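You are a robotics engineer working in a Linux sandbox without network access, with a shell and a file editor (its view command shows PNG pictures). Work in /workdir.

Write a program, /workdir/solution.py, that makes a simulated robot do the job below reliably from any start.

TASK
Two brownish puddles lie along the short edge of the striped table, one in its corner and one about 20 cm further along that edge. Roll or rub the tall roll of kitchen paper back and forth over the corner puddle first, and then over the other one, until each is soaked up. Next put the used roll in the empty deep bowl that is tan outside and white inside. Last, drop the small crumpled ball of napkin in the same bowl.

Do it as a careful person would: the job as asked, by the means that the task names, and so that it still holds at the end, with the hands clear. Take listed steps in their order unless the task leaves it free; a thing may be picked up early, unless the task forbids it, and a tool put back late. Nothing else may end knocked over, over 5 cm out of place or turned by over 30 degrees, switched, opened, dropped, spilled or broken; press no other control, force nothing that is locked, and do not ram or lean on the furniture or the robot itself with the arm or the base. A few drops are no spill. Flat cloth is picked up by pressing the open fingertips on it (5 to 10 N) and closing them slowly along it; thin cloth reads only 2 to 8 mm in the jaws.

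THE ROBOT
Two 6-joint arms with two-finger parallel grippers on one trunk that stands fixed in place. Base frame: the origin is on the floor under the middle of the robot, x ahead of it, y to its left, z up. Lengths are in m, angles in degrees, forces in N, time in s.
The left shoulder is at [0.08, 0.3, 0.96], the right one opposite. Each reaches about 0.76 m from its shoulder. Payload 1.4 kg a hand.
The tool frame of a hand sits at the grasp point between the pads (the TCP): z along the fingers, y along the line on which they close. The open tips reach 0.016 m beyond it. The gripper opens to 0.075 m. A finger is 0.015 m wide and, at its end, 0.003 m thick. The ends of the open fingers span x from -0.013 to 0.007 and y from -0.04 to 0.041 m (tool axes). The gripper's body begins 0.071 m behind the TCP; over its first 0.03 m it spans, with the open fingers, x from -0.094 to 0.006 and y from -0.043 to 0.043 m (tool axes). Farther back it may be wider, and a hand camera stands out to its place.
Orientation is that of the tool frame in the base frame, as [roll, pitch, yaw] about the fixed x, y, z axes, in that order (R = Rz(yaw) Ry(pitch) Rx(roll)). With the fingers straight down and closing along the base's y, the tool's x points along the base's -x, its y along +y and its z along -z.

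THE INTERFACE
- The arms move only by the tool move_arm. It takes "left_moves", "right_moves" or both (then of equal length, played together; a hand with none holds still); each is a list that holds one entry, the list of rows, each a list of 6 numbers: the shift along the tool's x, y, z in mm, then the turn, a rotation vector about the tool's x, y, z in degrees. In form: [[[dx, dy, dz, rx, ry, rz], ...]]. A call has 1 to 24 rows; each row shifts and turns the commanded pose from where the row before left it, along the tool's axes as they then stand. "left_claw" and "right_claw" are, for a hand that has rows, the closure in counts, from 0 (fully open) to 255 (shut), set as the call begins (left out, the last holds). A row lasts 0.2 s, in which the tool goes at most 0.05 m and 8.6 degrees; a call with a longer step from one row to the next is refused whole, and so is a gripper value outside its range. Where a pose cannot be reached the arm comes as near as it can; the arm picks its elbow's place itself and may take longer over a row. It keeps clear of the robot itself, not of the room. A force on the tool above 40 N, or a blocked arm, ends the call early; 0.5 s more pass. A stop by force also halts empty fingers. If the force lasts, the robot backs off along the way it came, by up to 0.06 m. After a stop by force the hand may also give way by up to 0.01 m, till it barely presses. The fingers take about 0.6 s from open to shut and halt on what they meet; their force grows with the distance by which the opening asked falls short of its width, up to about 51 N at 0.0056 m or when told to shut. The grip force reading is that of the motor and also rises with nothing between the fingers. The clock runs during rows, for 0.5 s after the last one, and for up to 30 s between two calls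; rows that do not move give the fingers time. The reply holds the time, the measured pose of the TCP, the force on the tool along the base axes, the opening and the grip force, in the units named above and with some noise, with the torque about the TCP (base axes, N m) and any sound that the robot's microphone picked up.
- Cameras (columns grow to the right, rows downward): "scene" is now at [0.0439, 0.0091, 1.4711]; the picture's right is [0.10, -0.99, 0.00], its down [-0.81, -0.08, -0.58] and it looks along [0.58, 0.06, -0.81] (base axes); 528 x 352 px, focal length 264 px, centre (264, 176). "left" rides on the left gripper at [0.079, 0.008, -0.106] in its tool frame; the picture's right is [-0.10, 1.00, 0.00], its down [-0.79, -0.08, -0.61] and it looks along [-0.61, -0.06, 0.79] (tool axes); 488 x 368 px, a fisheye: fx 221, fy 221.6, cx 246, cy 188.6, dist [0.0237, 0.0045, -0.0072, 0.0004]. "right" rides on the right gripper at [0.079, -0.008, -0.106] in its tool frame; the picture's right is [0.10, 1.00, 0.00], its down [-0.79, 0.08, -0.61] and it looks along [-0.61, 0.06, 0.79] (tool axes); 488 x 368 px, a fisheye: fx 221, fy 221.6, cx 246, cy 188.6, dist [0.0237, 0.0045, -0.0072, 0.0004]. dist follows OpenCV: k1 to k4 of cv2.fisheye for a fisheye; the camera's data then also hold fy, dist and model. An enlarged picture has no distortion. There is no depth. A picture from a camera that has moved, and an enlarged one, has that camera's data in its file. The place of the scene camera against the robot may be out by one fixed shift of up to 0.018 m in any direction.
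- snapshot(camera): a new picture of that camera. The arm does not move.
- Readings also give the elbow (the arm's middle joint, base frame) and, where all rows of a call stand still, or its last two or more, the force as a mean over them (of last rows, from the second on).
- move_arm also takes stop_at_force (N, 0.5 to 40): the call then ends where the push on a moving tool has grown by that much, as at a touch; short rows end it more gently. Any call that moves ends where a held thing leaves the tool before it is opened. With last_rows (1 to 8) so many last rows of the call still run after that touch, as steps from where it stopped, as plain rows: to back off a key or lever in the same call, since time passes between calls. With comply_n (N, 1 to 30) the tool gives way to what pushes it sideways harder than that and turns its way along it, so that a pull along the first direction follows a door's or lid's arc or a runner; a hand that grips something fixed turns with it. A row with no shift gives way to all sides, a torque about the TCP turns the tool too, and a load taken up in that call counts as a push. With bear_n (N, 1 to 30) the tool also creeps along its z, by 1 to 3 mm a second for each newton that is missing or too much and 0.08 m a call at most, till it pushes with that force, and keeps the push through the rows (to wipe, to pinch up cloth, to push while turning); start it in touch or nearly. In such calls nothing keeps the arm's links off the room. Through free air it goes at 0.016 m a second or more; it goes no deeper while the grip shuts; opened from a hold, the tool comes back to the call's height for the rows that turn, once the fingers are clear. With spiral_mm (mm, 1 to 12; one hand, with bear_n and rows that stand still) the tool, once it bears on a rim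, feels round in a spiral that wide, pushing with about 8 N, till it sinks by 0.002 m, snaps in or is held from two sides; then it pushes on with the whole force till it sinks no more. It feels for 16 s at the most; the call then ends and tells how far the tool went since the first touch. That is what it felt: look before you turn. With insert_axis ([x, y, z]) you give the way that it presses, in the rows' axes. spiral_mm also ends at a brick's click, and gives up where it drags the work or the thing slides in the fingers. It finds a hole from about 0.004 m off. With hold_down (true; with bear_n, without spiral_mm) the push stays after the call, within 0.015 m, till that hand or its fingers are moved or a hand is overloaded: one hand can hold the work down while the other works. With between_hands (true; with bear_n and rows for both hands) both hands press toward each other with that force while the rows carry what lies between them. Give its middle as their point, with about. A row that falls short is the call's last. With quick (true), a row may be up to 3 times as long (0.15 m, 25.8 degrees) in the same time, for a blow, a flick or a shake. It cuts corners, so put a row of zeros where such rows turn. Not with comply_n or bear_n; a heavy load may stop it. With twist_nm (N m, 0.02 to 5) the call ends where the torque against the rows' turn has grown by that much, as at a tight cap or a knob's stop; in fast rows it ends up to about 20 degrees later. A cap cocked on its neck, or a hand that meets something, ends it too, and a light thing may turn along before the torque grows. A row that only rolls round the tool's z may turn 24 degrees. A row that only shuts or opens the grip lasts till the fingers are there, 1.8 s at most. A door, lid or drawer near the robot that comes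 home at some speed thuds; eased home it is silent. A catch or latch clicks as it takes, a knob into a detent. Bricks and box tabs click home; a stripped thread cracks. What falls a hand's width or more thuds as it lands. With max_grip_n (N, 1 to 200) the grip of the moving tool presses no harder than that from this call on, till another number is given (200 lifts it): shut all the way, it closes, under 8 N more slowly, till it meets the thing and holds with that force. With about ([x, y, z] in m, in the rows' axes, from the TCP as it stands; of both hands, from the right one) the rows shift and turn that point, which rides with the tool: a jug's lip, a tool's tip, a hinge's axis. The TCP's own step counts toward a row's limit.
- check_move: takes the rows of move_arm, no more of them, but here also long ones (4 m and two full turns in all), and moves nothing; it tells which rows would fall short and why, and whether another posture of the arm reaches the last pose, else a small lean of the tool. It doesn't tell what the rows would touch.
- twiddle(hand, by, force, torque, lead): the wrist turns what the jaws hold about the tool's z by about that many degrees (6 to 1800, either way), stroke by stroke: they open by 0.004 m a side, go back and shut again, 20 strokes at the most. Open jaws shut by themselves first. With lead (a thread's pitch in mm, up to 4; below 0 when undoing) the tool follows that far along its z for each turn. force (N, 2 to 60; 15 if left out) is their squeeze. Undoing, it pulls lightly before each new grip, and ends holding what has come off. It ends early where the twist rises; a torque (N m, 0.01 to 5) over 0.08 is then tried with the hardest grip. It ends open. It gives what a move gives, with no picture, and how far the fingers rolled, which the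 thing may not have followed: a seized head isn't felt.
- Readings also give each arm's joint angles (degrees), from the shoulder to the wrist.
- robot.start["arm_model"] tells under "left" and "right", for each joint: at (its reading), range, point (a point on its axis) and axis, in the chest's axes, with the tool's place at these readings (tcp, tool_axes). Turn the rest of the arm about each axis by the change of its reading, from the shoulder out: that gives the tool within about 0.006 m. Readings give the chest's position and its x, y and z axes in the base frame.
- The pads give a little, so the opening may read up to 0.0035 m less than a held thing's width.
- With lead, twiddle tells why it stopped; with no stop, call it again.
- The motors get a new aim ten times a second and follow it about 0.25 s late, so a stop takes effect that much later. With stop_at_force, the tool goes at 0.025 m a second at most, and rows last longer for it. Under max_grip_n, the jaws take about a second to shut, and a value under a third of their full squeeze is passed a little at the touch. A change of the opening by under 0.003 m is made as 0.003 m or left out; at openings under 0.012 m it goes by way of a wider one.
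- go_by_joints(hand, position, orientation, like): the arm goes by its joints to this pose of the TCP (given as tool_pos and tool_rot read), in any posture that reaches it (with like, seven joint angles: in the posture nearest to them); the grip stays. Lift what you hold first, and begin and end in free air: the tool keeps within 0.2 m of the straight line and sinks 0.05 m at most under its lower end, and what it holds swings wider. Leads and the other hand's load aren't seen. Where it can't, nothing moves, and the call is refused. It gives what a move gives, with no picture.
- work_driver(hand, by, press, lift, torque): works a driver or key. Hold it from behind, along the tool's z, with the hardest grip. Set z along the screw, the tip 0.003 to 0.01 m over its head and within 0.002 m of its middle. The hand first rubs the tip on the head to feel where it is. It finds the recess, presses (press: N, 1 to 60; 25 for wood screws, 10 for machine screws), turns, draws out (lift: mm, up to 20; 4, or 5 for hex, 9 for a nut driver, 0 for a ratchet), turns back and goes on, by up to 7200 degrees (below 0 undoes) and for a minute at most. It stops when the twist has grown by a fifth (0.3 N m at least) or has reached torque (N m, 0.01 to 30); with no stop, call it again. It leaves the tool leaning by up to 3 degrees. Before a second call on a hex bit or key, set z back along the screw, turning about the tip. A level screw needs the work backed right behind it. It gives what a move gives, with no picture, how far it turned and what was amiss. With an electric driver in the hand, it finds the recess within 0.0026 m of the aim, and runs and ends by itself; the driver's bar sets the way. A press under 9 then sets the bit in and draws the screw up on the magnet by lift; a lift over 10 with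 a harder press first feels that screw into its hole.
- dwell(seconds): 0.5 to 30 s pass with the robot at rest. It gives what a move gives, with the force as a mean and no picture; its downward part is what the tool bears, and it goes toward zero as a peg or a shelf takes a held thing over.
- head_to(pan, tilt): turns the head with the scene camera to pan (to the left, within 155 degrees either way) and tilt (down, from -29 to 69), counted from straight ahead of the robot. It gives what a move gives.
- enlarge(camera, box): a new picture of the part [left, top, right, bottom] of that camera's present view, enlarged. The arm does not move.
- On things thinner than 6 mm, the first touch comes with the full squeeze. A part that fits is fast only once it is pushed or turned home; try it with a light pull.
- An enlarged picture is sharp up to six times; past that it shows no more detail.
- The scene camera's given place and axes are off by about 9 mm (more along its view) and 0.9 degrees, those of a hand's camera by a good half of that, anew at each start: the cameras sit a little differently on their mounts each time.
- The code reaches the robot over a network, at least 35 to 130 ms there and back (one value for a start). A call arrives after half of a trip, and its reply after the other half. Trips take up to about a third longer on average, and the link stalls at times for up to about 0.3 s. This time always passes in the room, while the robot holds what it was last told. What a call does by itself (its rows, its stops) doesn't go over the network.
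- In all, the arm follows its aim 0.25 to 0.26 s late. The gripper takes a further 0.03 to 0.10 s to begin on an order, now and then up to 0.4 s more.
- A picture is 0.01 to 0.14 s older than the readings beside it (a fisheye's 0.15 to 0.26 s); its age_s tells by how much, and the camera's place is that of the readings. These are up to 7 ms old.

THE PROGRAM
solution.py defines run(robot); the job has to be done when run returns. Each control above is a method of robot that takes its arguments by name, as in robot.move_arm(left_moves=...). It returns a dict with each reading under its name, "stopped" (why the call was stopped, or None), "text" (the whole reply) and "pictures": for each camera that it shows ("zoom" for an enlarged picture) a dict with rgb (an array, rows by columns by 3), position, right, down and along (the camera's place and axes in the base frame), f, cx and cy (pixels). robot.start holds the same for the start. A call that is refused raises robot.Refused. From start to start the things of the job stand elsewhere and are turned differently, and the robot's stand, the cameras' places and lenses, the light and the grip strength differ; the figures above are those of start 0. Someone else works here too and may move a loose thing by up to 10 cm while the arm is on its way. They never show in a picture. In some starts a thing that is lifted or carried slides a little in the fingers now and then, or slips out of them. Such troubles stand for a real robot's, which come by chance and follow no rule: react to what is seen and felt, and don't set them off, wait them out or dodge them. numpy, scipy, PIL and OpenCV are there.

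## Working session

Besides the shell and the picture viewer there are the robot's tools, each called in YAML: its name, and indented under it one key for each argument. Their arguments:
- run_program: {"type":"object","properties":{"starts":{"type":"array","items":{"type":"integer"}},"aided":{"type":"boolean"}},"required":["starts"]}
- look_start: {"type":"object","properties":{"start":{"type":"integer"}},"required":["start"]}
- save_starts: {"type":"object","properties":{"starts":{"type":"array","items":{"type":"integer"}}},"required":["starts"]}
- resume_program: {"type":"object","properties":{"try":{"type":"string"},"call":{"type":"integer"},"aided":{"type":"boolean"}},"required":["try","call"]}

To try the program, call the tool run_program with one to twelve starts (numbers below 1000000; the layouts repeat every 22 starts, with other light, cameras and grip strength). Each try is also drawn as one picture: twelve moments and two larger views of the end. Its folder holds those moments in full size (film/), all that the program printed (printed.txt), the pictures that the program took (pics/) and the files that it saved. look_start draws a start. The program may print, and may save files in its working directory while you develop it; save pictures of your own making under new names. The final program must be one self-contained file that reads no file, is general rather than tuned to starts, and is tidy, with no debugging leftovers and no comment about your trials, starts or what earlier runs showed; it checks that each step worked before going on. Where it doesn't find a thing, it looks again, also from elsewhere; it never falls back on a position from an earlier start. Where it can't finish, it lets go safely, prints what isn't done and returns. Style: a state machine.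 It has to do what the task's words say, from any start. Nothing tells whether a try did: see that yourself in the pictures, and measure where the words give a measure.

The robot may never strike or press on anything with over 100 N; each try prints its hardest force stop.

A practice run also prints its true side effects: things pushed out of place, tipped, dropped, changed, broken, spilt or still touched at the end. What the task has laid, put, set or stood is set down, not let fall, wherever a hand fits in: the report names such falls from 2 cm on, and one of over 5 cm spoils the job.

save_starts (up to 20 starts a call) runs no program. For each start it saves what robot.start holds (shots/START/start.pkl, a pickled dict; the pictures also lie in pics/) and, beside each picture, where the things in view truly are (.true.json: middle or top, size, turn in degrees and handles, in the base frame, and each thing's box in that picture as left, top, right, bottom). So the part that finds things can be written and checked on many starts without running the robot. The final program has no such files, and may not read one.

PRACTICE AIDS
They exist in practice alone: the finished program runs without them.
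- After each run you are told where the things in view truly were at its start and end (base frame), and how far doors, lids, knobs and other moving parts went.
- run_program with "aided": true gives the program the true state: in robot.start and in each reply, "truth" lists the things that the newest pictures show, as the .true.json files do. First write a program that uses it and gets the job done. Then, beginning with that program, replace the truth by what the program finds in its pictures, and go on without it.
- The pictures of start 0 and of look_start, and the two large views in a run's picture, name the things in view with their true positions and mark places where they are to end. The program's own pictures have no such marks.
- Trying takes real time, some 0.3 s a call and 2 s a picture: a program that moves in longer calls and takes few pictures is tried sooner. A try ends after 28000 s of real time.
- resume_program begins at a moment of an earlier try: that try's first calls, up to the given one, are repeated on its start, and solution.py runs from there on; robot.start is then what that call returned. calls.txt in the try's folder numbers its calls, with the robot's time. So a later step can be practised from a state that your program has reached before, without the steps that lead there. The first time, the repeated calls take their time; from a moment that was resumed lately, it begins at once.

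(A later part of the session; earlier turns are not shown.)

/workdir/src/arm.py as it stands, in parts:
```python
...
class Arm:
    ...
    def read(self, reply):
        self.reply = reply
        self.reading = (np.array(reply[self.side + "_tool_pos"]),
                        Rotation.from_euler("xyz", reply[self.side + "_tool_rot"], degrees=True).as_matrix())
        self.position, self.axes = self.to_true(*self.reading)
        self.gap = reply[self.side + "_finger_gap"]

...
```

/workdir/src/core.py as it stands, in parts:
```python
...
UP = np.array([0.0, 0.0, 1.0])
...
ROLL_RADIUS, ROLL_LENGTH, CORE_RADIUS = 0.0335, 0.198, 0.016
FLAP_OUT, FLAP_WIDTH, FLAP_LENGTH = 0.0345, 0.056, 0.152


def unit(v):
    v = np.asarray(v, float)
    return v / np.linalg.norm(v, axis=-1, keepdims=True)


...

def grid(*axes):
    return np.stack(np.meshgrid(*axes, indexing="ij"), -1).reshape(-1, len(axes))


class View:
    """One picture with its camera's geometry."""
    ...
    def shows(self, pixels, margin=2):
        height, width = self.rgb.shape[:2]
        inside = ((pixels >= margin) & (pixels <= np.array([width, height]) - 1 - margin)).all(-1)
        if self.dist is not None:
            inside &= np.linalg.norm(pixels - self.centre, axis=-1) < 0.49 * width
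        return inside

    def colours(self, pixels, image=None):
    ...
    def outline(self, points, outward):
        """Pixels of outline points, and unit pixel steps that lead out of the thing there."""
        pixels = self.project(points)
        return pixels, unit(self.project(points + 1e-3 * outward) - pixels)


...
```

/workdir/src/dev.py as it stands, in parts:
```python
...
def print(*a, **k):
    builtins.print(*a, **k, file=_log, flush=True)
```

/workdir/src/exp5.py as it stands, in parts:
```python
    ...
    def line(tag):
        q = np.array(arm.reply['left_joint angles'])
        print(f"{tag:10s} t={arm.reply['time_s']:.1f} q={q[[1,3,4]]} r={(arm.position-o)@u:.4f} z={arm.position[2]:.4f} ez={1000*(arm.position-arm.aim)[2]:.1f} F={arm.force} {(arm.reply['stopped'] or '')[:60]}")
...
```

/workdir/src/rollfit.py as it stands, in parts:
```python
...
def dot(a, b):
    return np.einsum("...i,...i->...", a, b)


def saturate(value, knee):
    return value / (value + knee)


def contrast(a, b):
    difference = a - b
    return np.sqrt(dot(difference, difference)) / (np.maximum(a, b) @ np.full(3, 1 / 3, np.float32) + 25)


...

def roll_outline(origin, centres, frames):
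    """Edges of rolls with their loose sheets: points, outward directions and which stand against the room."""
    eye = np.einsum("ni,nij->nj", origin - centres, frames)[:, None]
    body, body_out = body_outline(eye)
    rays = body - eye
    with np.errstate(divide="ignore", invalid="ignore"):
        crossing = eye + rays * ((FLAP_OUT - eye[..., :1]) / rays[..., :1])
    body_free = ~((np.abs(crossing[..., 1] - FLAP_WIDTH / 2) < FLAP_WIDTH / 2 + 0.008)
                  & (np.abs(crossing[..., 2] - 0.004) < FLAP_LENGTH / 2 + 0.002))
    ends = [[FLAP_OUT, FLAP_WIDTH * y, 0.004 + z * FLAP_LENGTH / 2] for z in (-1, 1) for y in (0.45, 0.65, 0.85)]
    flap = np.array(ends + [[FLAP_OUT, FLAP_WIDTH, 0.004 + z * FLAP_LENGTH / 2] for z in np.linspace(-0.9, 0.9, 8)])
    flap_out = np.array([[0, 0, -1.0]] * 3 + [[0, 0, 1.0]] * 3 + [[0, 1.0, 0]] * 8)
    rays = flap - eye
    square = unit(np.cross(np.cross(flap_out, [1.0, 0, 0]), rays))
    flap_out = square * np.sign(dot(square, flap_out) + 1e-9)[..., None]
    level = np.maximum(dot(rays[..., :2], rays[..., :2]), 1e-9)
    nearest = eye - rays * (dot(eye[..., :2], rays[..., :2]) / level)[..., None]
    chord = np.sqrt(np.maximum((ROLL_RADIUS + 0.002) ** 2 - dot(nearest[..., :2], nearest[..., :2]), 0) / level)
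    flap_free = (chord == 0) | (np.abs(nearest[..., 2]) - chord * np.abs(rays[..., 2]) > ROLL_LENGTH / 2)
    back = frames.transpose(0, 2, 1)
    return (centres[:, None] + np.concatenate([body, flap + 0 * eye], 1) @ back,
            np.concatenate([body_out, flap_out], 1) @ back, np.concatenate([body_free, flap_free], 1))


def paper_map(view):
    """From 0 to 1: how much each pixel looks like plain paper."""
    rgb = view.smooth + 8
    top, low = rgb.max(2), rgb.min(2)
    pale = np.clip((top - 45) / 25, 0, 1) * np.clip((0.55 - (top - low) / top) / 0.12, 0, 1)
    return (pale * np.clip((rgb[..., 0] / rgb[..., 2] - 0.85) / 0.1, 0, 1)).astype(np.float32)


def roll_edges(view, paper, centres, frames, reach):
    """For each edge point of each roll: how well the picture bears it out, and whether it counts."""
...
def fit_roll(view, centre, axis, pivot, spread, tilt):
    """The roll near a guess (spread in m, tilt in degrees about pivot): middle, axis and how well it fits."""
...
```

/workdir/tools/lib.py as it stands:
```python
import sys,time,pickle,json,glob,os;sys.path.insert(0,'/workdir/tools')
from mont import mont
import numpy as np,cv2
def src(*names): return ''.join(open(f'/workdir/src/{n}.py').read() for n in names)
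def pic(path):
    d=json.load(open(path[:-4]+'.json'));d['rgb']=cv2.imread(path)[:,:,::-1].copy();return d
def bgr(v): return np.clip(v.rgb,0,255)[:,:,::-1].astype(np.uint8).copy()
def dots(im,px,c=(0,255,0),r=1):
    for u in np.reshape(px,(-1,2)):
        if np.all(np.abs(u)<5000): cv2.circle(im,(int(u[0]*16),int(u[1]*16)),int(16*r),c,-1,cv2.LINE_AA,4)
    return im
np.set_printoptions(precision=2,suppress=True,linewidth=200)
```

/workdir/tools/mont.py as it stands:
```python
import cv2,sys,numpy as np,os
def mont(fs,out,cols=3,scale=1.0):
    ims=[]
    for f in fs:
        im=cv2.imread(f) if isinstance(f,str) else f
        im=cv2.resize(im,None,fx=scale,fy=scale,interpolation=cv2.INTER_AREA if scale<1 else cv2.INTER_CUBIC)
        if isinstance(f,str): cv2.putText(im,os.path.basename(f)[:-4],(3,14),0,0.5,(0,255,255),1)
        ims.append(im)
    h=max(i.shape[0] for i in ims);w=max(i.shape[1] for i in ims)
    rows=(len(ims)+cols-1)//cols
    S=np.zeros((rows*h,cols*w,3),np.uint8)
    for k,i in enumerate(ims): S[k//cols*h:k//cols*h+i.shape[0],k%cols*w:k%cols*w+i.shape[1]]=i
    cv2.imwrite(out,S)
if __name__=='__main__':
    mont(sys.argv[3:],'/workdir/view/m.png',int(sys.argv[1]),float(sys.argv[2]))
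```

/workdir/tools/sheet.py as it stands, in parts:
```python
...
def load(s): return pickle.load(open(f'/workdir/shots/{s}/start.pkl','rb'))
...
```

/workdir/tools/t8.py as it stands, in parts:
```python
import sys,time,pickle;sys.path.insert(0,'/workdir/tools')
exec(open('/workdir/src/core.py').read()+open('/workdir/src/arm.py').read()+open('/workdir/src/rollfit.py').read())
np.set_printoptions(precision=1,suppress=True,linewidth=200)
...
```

```bash
cd /workdir; for s in 9 11 17 24; do echo == $s; cut -c1-125 runs/014_start$s/log.txt | grep -v "^in 0.0[125]" | sed 's/ rot=\[[^]]*\]//; s/n roll //'; done
```

```text
== 9
fit [0.778 0.104 0.949] [-2.631  0.383] 0.4 cal 1.4237317329419954 1.4420213624007414
fit [0.783 0.102 0.949] [-0.952  0.201] 0.41 cal 1.47037405716446 1.380718190828233
top [0.784 0.101 1.048] [-0.063  0.334] 0.46
top [0.783 0.101 1.048] [-0.124 -0.296] 0.43
in 0.0     t=29 p=[0.78  0.102 1.043] err=[-0.5  0.7 12.3] F=[-10.7, 2.7, -0.1] gap=0.0749 gf=0.1  
     true [0.784, 0.103, 0.95] tilt 2 yaw -29.0 z [0.85, 1.05] in hand [92.3  2.2 12.7]
shut       t=31 p=[0.781 0.101 1.048] err=[ 0.4 -0.8 17.3] F=[1.9, 0.1, 2.0] gap=0.049 gf=55.5  
     true [0.794, 0.101, 0.95] tilt 2 yaw -39.0 z [0.85, 1.051] in hand [96.6  4.8 20.6]
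pitch 4 in hand [98.401  2.74  10.445] [-0.997 -0.013 -0.081]
lift       t=33 p=[0.764 0.106 1.051] err=[ 3.3 -0.8 -9.5] F=[14.5, -3.8, 0.8] gap=0.049 gf=55.6  
     true [0.774, 0.107, 0.951] tilt 4 yaw -39.0 z [0.849, 1.053] in hand [98.3  4.5 21.2]
lift       t=35 p=[0.741 0.112 1.088] err=[  2.4  -1.7 -20. ] F=[1.7, -0.8, -2.5] gap=0.049 gf=55.4  
     true [0.751, 0.113, 0.989] tilt 4 yaw -39.0 z [0.887, 1.09] in hand [97.1  3.9 21.7]
over       t=38 p=[0.522 0.187 1.097] err=[ -0.   -1.2 -10.8] F=[4.5, -1.7, 0.2] gap=0.049 gf=55.6  
     true [0.531, 0.185, 1.0] tilt 4 yaw -38.0 z [0.899, 1.102] in hand [95.4  0.4 20.5]
dz 0.01    t=41 p=[0.519 0.188 1.054] err=[-2.8 -0.7 -3.7] F=[-0.6, 0.3, 3.1] gap=0.049 gf=55.5  
     true [0.529, 0.186, 0.958] tilt 3 yaw -38.0 z [0.858, 1.059] in hand [94.8  1.1 20.1]
dz -0.01   t=43 p=[0.521 0.188 1.045] err=[-0.8 -0.6  6.7] F=[0.3, -0.8, 2.8] gap=0.049 gf=55.8  
     true [0.534, 0.185, 0.95] tilt 1 yaw -38.0 z [0.85, 1.05] in hand [93.5  0.8 20. ]
rub        t=46 p=[0.521 0.164 1.044] err=[-0.6  5.1  6.4] F=[-3.1, 1.1, 3.0] gap=0.049 gf=56.1  
     true [0.537, 0.164, 0.95] tilt 1 yaw -40.0 z [0.85, 1.05] in hand [93.3  4.6 20.7]
rub        t=49 p=[0.541 0.165 1.045] err=[-0.4  5.7  6.6] F=[-2.4, 1.8, -2.2] gap=0.049 gf=55.5  
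     true [0.558, 0.165, 0.95] tilt 2 yaw -39.0 z [0.849, 1.05] in hand [93.6  4.7 21.1]
rub        t=53 p=[0.502 0.163 1.045] err=[0.2 4.5 6.7] F=[-3.7, 1.1, -2.7] gap=0.049 gf=55.8  
     true [0.518, 0.163, 0.95] tilt 2 yaw -41.0 z [0.85, 1.05] in hand [93.7  4.2 20.7]
     true [0.529, 0.186, 0.967] tilt 4 yaw -38.0 z [0.866, 1.068] in hand [95.4  1.  19.9]
     true [0.529, 0.09, 0.994] tilt 3 yaw -48.0 z [0.893, 1.095] in hand [95.1  2.9 20.4]
     true [0.529, 0.09, 0.994] tilt 3 yaw -48.0 z [0.893, 1.095] in hand [95.2  3.1 20.4]
     true [0.53, 0.112, 0.991] tilt 3 yaw -46.0 z [0.89, 1.092] in hand [95.5 -0.2 20.3]
     true [0.527, 0.09, 0.99] tilt 4 yaw -48.0 z [0.888, 1.091] in hand [95.2  3.  19.9]
     true [0.531, 0.113, 0.991] tilt 3 yaw -46.0 z [0.89, 1.092] in hand [95.6  0.2 21.1]
== 11
fit [0.799 0.103 0.949] [ 0.737 -0.179] 0.43 cal -1.1966402938867704 -2.5517174031391194
fit [0.8   0.102 0.95 ] [-0.928  0.214] 0.42 cal -1.0145914244184318 -2.5835421770261986
top [0.797 0.102 1.047] [ 0.019 -0.037] 0.42
top [0.798 0.101 1.049] [-0.253  0.325] 0.37
in 0.0     t=26 p=[0.795 0.101 1.041] err=[-0.9  0.7 10.3] F=[1.8, -0.6, 1.2] gap=0.0749 gf=0.1  
     true [0.795, 0.103, 0.949] tilt 0 yaw 114.0 z [0.85, 1.048] in hand [ 88.9   1.4 -21.8]
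shut       t=28 p=[0.796 0.101 1.04 ] err=[-0.6  0.5 10.1] F=[-5.5, 2.2, 0.7] gap=0.0528 gf=59.1  
     true [0.795, 0.102, 0.949] tilt 1 yaw 113.0 z [0.85, 1.049] in hand [ 88.7   0.8 -21.7]
pitch -14 in hand [ 88.688   0.06  -17.95 ] [-0.975  0.004  0.222]
lift       t=30 p=[0.78  0.107 1.043] err=[  2.9   0.9 -17.3] F=[16.6, -5.0, -3.1] gap=0.0528 gf=59.4  
     true [0.777, 0.107, 0.95] tilt 2 yaw 113.0 z [0.85, 1.051] in hand [ 90.7  -0.4 -20.7]
lift       t=32 p=[0.757 0.113 1.082] err=[  2.9  -1.2 -18. ] F=[13.3, -2.6, -1.6] gap=0.0528 gf=59.3  
     true [0.754, 0.113, 0.99] tilt 2 yaw 113.0 z [0.89, 1.091] in hand [ 90.1  -0.5 -20.5]
over       t=35 p=[0.526 0.141 1.089] err=[  3.5  -0.1 -11.8] F=[5.7, -1.0, -1.0] gap=0.0528 gf=59.0  
     true [0.522, 0.142, 0.999] tilt 2 yaw 110.0 z [0.899, 1.1] in hand [ 87.2   0.  -20.7]
dz 0.01    t=38 p=[0.523 0.142 1.046] err=[ 0.2  0.7 -4.2] F=[0.4, 0.2, 1.2] gap=0.0528 gf=58.2  
     true [0.52, 0.142, 0.957] tilt 1 yaw 110.0 z [0.858, 1.057] in hand [ 86.8  -0.3 -20.3]
dz -0.01   t=39 p=[0.522 0.141 1.038] err=[-0.3  0.6  7.4] F=[-0.5, 0.3, 3.1] gap=0.0528 gf=58.7  
     true [0.522, 0.141, 0.949] tilt 1 yaw 109.0 z [0.85, 1.049] in hand [ 86.3  -0.3 -20.7]
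rub        t=42 p=[0.522 0.116 1.038] err=[-0.9  4.9  7.6] F=[-3.4, 2.4, 1.8] gap=0.0528 gf=58.4  
     true [0.523, 0.117, 0.95] tilt 2 yaw 107.0 z [0.85, 1.05] in hand [ 85.4   1.1 -21. ]
rub        t=45 p=[0.541 0.117 1.038] err=[-1.7  6.   7.4] F=[-4.4, 3.6, 1.6] gap=0.0528 gf=58.4  
     true [0.541, 0.119, 0.95] tilt 1 yaw 108.0 z [0.85, 1.05] in hand [ 85.    1.5 -21.9]
rub        t=48 p=[0.5   0.115 1.038] err=[-2.5  4.   7.5] F=[-2.4, 1.2, 0.8] gap=0.0528 gf=59.0  
     true [0.501, 0.117, 0.95] tilt 1 yaw 106.0 z [0.85, 1.05] in hand [ 85.1   1.9 -21.7]
     true [0.514, 0.142, 0.967] tilt 4 yaw 109.0 z [0.865, 1.068] in hand [ 85.9  -0.8 -22.6]
     true [0.516, 0.046, 0.995] tilt 3 yaw 99.0 z [0.894, 1.096] in hand [ 86.6   0.1 -23. ]
     true [0.516, 0.046, 0.995] tilt 3 yaw 99.0 z [0.894, 1.096] in hand [ 86.8   0.3 -23. ]
     true [0.517, 0.071, 0.988] tilt 4 yaw 101.0 z [0.886, 1.09] in hand [ 87.1  -1.6 -23.3]
     true [0.517, 0.047, 0.995] tilt 3 yaw 99.0 z [0.894, 1.096] in hand [ 86.6   0.8 -22.4]
     true [0.517, 0.07, 0.988] tilt 4 yaw 101.0 z [0.887, 1.09] in hand [ 87.3  -2.5 -23. ]
== 17
fit [ 0.715 -0.014  0.949] [ 2.638 -0.764] 0.36 cal 7.29309363157223 -4.97673101160346
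fit [ 0.715 -0.012  0.95 ] [-1.396  0.749] 0.41 cal 7.41776471432261 -4.967959090329994
top [ 0.713 -0.009  1.047] [-0.353  0.271] 0.39
top [ 0.715 -0.007  1.047] [-0.658  0.22 ] 0.45
in 0.0     t=29 p=[ 0.711 -0.005  1.043] err=[-2.5  0.2  8. ] F=[-9.1, 4.2, -1.4] gap=0.075 gf=0.1  
     true [0.709, -0.011, 0.949] tilt 0 yaw 28.0 z [0.85, 1.048] in hand [92.4 -6.5 18.8]
shut       t=31 p=[ 0.712 -0.005  1.045] err=[-1.3  0.2  9.3] F=[-3.8, 1.7, 0.3] gap=0.0531 gf=50.4  
     true [0.71, -0.011, 0.949] tilt 0 yaw 29.0 z [0.85, 1.048] in hand [93.8 -6.8 18.3]
pitch 10 in hand [93.641 -1.595 22.237] [-0.98   0.007 -0.198]
lift       t=33 p=[0.697 0.001 1.049] err=[  0.9  -3.  -16.4] F=[13.4, -6.6, 1.0] gap=0.0531 gf=50.0  
     true [0.691, -0.002, 0.951] tilt 3 yaw 29.0 z [0.849, 1.052] in hand [96.1 -5.7 18.9]
lift       t=34 p=[0.673 0.01  1.089] err=[  3.6   0.1 -15.6] F=[7.6, -2.8, 0.7] gap=0.0531 gf=50.5  
     true [0.67, 0.007, 0.992] tilt 2 yaw 29.0 z [0.891, 1.092] in hand [95.1 -4.8 19.4]
over       t=38 p=[0.472 0.141 1.099] err=[ 0.6 -1.7 -5.9] F=[4.7, -3.2, 2.1] gap=0.0529 gf=50.4  
     true [0.47, 0.137, 1.005] tilt 1 yaw 33.0 z [0.905, 1.105] in hand [91.7 -5.2 19.1]
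dz 0.01    t=40 p=[0.469 0.142 1.052] err=[-2.  -0.2 -2.8] F=[-0.6, -0.8, 2.2] gap=0.0529 gf=50.3  
     true [0.468, 0.139, 0.959] tilt 1 yaw 33.0 z [0.859, 1.058] in hand [90.8 -4.4 19.1]
dz -0.01   t=42 p=[0.472 0.141 1.042] err=[ 0.4 -1.2  7.1] F=[-1.0, -0.4, 3.1] gap=0.0529 gf=50.1  
     true [0.471, 0.138, 0.949] tilt 1 yaw 33.0 z [0.85, 1.049] in hand [91.2 -4.1 16.7]
rub        t=45 p=[0.474 0.118 1.041] err=[2.6 5.9 6.8] F=[-2.2, 3.4, 0.2] gap=0.0529 gf=49.8  
     true [0.474, 0.119, 0.949] tilt 0 yaw 32.0 z [0.85, 1.048] in hand [91.2 -1.5 15. ]
rub        t=48 p=[0.494 0.118 1.041] err=[2.6 5.9 6.8] F=[-4.3, 3.9, 0.4] gap=0.0529 gf=50.0  
     true [0.494, 0.119, 0.949] tilt 0 yaw 32.0 z [0.85, 1.048] in hand [91.2 -1.3 14.7]
rub        t=51 p=[0.454 0.118 1.042] err=[2.1 5.6 6.9] F=[-2.5, 2.4, 0.4] gap=0.0529 gf=49.9  
     true [0.454, 0.119, 0.949] tilt 0 yaw 30.0 z [0.85, 1.048] in hand [91.3 -1.2 15. ]
     true [0.463, 0.139, 0.967] tilt 3 yaw 33.0 z [0.865, 1.069] in hand [92.3 -5.6 16.1]
     true [0.465, 0.047, 0.994] tilt 3 yaw 23.0 z [0.892, 1.095] in hand [92.2 -4.2 14.7]
     true [0.465, 0.047, 0.994] tilt 3 yaw 23.0 z [0.892, 1.095] in hand [92.3 -4.1 14.7]
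     true [0.467, 0.069, 0.991] tilt 3 yaw 25.0 z [0.89, 1.093] in hand [93.6 -5.7 16. ]
     true [0.464, 0.046, 0.993] tilt 3 yaw 23.0 z [0.891, 1.094] in hand [92.6 -4.4 15.1]
     true [0.465, 0.069, 0.99] tilt 3 yaw 25.0 z [0.888, 1.091] in hand [92.9 -6.8 15.6]
== 24
fit [0.735 0.136 0.949] [-0.381  0.095] 0.38 cal 5.335119474501374 1.7215269353833447
fit [0.738 0.136 0.95 ] [-0.717 -0.058] 0.42 cal 5.538261030852191 1.300105175165417
top [0.74  0.135 1.05 ] [-1.484  0.282] 0.42
top [0.738 0.135 1.049] [-0.496 -0.457] 0.43
in 0.0     t=27 p=[0.733 0.137 1.044] err=[-1.2  2.   5.7] F=[-5.9, 1.1, 0.1] gap=0.0749 gf=0.0  
     true [0.733, 0.137, 0.949] tilt 0 yaw 65.0 z [0.85, 1.048] in hand [93.   0.4 17.6]
shut       t=29 p=[0.733 0.137 1.044] err=[-1.1  1.9  5.9] F=[-5.9, 2.0, -1.4] gap=0.0523 gf=47.8  
     true [0.733, 0.136, 0.949] tilt 0 yaw 64.0 z [0.85, 1.048] in hand [93.2 -0.6 17.7]
pitch 10 in hand [91.485  0.985 23.054] [-0.98  -0.01  -0.197]
lift       t=31 p=[0.718 0.139 1.051] err=[  2.4  -0.2 -17.3] F=[10.2, -3.6, 0.1] gap=0.0499 gf=45.7  
     true [0.715, 0.139, 0.953] tilt 2 yaw 54.0 z [0.853, 1.054] in hand [95.6 -0.8 20.3]
lift       t=33 p=[0.692 0.146 1.09 ] err=[  3.   -1.1 -14.2] F=[6.6, -1.1, 0.0] gap=0.0499 gf=45.8  
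     true [0.69, 0.145, 0.993] tilt 2 yaw 54.0 z [0.893, 1.093] in hand [94.7 -1.4 19.7]
over       t=36 p=[0.471 0.19  1.099] err=[ 1.4  0.  -5. ] F=[4.6, -0.9, 0.8] gap=0.0499 gf=45.1  
     true [0.471, 0.191, 1.004] tilt 1 yaw 53.0 z [0.905, 1.103] in hand [92.9  0.5 19.5]
dz 0.01    t=38 p=[0.468 0.191 1.05 ] err=[-2.1  0.6 -3.5] F=[-1.6, 0.7, 1.9] gap=0.0499 gf=46.1  
     true [0.468, 0.191, 0.956] tilt 1 yaw 53.0 z [0.856, 1.055] in hand [92.1 -0.1 20.5]
dz -0.01   t=40 p=[0.47  0.19  1.043] err=[-0.2 -0.4  9.4] F=[-0.3, 1.3, 3.9] gap=0.0499 gf=46.2  
     true [0.473, 0.19, 0.95] tilt 1 yaw 53.0 z [0.85, 1.05] in hand [91.3  0.8 19.4]
rub        t=43 p=[0.473 0.167 1.044] err=[3.4 6.  9.7] F=[-2.6, 2.6, 0.0] gap=0.0499 gf=46.2  
     true [0.479, 0.168, 0.95] tilt 2 yaw 51.0 z [0.849, 1.051] in hand [91.6  1.6 19.7]
rub        t=46 p=[0.492 0.166 1.043] err=[2.7 5.2 9.1] F=[-7.2, 2.3, 1.0] gap=0.0499 gf=45.5  
     true [0.497, 0.167, 0.95] tilt 2 yaw 51.0 z [0.849, 1.05] in hand [91.2  0.8 18.6]
rub        t=50 p=[0.452 0.167 1.043] err=[2.6 5.7 9.4] F=[-4.0, 2.3, 1.0] gap=0.0499 gf=45.5  
     true [0.457, 0.168, 0.95] tilt 2 yaw 49.0 z [0.849, 1.051] in hand [91.5  1.1 18.3]
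     true [0.465, 0.189, 0.969] tilt 2 yaw 52.0 z [0.868, 1.069] in hand [92.3 -1.8 18.3]
     true [0.466, 0.094, 0.987] tilt 1 yaw 40.0 z [0.887, 1.088] in hand [97.4 -0.7 19.5]
     true [0.466, 0.094, 0.987] tilt 2 yaw 40.0 z [0.887, 1.087] in hand [97.2 -0.8 19.4]
     true [0.467, 0.119, 0.985] tilt 2 yaw 43.0 z [0.885, 1.086] in hand [98.2 -2.7 20. ]
     true [0.464, 0.095, 0.982] tilt 2 yaw 40.0 z [0.881, 1.083] in hand [97.5 -1.  19.9]
     true [0.467, 0.118, 0.986] tilt 2 yaw 43.0 z [0.885, 1.086] in hand [97.5 -3.1 19.5]
```

```bash
cd /workdir; python3 - <<'E'
s=open('src/rollfit.py').read()
s+='''

def flap_scores(view, centre, axis):
    """How well the picture bears out each way (FLAP_WAYS) in which an upright roll's loose sheet may point."""
    angles = np.radians(FLAP_WAYS) - np.arctan2(FLAP_WIDTH, FLAP_OUT)
    side = np.column_stack([np.cos(angles), np.sin(angles), 0 * angles])
    side = unit(side - np.outer(side @ axis, axis))
    frames = np.stack([side, np.cross(axis, side), axis + 0 * side], -1)
    edges, counted = roll_edges(view, paper_map(view), centre + 0 * side, frames, 2.0)
    return ((edges - 0.08) * counted).sum(1)
'''
open('src/rollfit.py','w').write(s)
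s=open('src/core.py').read()
s=s.replace("0.0345, 0.056, 0.152\n","0.0345, 0.056, 0.152\nFLAP_WAYS = np.arange(-180.0, 180.0, 3.0)\n")
s=s.replace('''def grid(''','''def wrap(degrees):
    return (degrees + 180) % 360 - 180


def level_way(yaw):
    return np.array([np.cos(np.radians(yaw)), np.sin(np.radians(yaw)), 0.0])


def grid(''')
open('src/core.py','w').write(s)
E
cat > tools/t10.py <<'E'
from lib import *
exec(src('core','arm','rollfit'))
import matplotlib
E
cat > tools/t10.py <<'E'
from lib import *
exec(src('core','arm','rollfit'))
im=np.full((11*70,1000,3),255,np.uint8)
for s in range(11):
    D=pickle.load(open(f'/workdir/runs/006_start{s}/data.pkl','rb'));T=D['truth']['kitchen roll'];c0=np.array(T['centre'])
    tot=0
    for v,tilt,col in [(View(D['roll']),.7,(255,0,0))]+[(View(h[0]),4,(0,170,0)) for h in D['hand']]:
        c,ax,val=fit_roll(v,c0,UP,c0,0.015,tilt);sc=flap_scores(v,c,ax);sc-=sc.max();tot=tot+sc
        cv2.polylines(im,[np.column_stack([(FLAP_WAYS+180)*1000/360,s*70+5-sc*3]).astype(np.int32)],False,col)
    tot-=tot.max();cv2.polylines(im,[np.column_stack([(FLAP_WAYS+180)*1000/360,s*70+5-tot*2]).astype(np.int32)],False,(0,0,0),2)
    x=int((wrap(T['yaw']-47)+180)*1000/360);cv2.line(im,(x,s*70),(x,s*70+60),(0,0,255),2)
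    print(s,wrap(T['yaw']-47),FLAP_WAYS[tot>-2.5])
cv2.imwrite('/workdir/view/m.png',im)
E
cd tools; python3 t10.py
```

```text
0 -35.0 [-48.]
1 -77.0 [-78. -75. -72.]
2 18.0 [-27.   9.  12.]
3 52.0 [-63. -24.   9.  12.  21.]
4 52.0 [-24. -21.  12.  15.  24.]
5 85.0 [-63.]
6 -44.0 [-57.]
7 -93.0 [-90. -87. -84.]
8 91.0 [-24. -21.  12.  15.]
9 -83.0 [-81. -78.]
10 -151.0 [-150. -147.]
```

View /workdir/view/m.png

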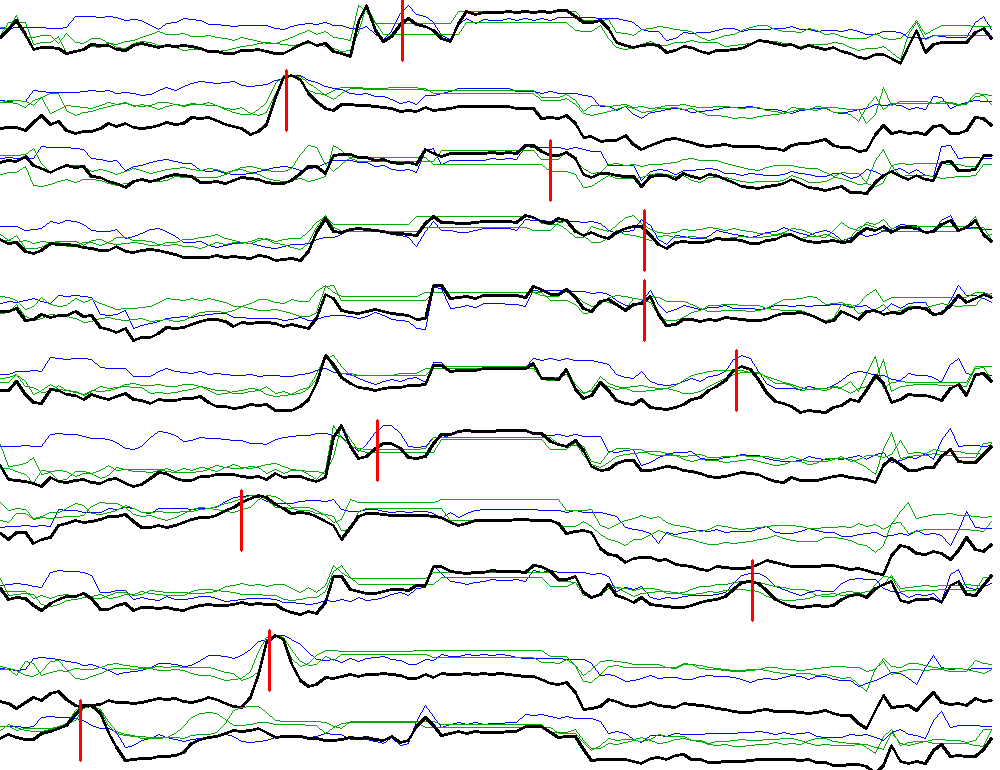

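```bash
cd /workdir; python3 - <<'E'
s=open('src/rollfit.py').read()
s=s[:s.index('def flap_scores')]+'''def flap_scores(view, centre, axis):
    """How well the picture bears out each way (FLAP_WAYS) in which an upright roll's loose sheet may point."""
    angles = np.radians(FLAP_WAYS) - np.arctan2(FLAP_WIDTH, FLAP_OUT)
    side = np.column_stack([np.cos(angles), np.sin(angles), 0 * angles])
    side = unit(side - np.outer(side @ axis, axis))
    frames = np.stack([side, np.cross(axis, side), axis + 0 * side], 1)
    eye = (frames @ (view.origin - centre))[:, None]
    flap, outward = flap_outline(eye)
    clearance, behind = beside_body(eye, flap)
    pixels, out = view.outline(centre + flap @ frames, outward @ frames)
    edge = np.max([contrast(view.colours(pixels + (k + 1.5) * out), view.colours(pixels + (k - 1.5) * out))
                   for k in (-1.5, 0, 1.5)], 0)
    rough = contrast(view.colours(pixels - 4 * out), view.colours(pixels - 7 * out))
    against_room = saturate(edge, 0.25) * view.colours(pixels - 3 * out, paper_map(view)) - saturate(rough, 0.2) - 0.25
    against_body = saturate(edge, 0.08) - saturate(rough, 0.08) - 0.25
    scores = np.where(clearance > 0.003, against_room, np.where((clearance < -0.004) & ~behind, against_body, 0))
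    return (scores * view.shows(pixels)).sum(1)
'''
a=s.index('    ends = [[FLAP_OUT');b=s.index('    back = frames.transpose')
s=s[:a]+'''    flap, flap_out = flap_outline(eye)
    flap_free = beside_body(eye, flap)[0] > 0.003
'''+s[b:]
s=s.replace("np.concatenate([body, flap + 0 * eye], 1)","np.concatenate([body, flap], 1)")
s=s.replace('''def roll_outline(''','''def flap_outline(eye):
    """The free edges of the roll's loose sheet, as body_outline gives those of the roll."""
    ends = [[FLAP_OUT, FLAP_WIDTH * y, 0.004 + z * FLAP_LENGTH / 2] for z in (-1, 1) for y in (0.3, 0.5, 0.7, 0.88)]
    points = np.array(ends + [[FLAP_OUT, FLAP_WIDTH, 0.004 + z * FLAP_LENGTH / 2] for z in np.linspace(-0.9, 0.9, 8)])
    outward = np.array([[0, 0, -1.0]] * 4 + [[0, 0, 1.0]] * 4 + [[0, 1.0, 0]] * 8)
    square = unit(np.cross(np.cross(outward, [1.0, 0, 0]), points - eye))
    return points + 0 * eye, square * np.sign(dot(square, outward) + 1e-9)[..., None]


def beside_body(eye, points):
    """How far the lines of sight to these points pass from the roll's body, and which points lie beyond it."""
    rays = points - eye
    level = np.maximum(dot(rays[..., :2], rays[..., :2]), 1e-9)
    share = -dot(eye[..., :2], rays[..., :2]) / level
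    nearest = eye + rays * share[..., None]
    aside = np.hypot(nearest[..., 0], nearest[..., 1])
    chord = np.sqrt(np.maximum(ROLL_RADIUS ** 2 - aside ** 2, 0) / level)
    over = np.abs(nearest[..., 2]) - chord * np.abs(rays[..., 2]) - ROLL_LENGTH / 2
    return np.maximum(aside - ROLL_RADIUS, over * np.sqrt(level / dot(rays, rays))), share < 1


def roll_outline(''')
open('src/rollfit.py','w').write(s)
s=open('tools/t10.py').read().replace("sc-=sc.max();","").replace("s*70+5-sc*3","s*70+40-sc*3").replace("tot-=tot.max();","").replace("s*70+5-tot*2","s*70+40-tot*3").replace("FLAP_WAYS[tot>-2.5]","round(tot.max(),1),FLAP_WAYS[tot>tot.max()-2]")
open('tools/t10.py','w').write(s)
E
cd tools; python3 t10.py
```

```text
0 -35.0 2.6 [-33. -30.]
1 -77.0 12.0 [-75.]
2 18.0 1.8 [-18. -15. -12.  -9.  -6.  -3.   0.   3.   6.   9.  12.  15.  18.  21.  24.  27.]
3 52.0 2.0 [21. 24.]
4 52.0 1.3 [-21. -15. -12.  -6.  -3.   0.   3.   6.   9.  12.  15.  18.  21.  24.  54.]
5 85.0 8.0 [84. 87.]
6 -44.0 2.8 [-57. -42. -39.  30.]
7 -93.0 2.6 [-90. -87. -84.]
8 91.0 3.9 [90. 93.]
9 -83.0 14.8 [-81. -78.]
10 -151.0 7.8 [-150.]
```

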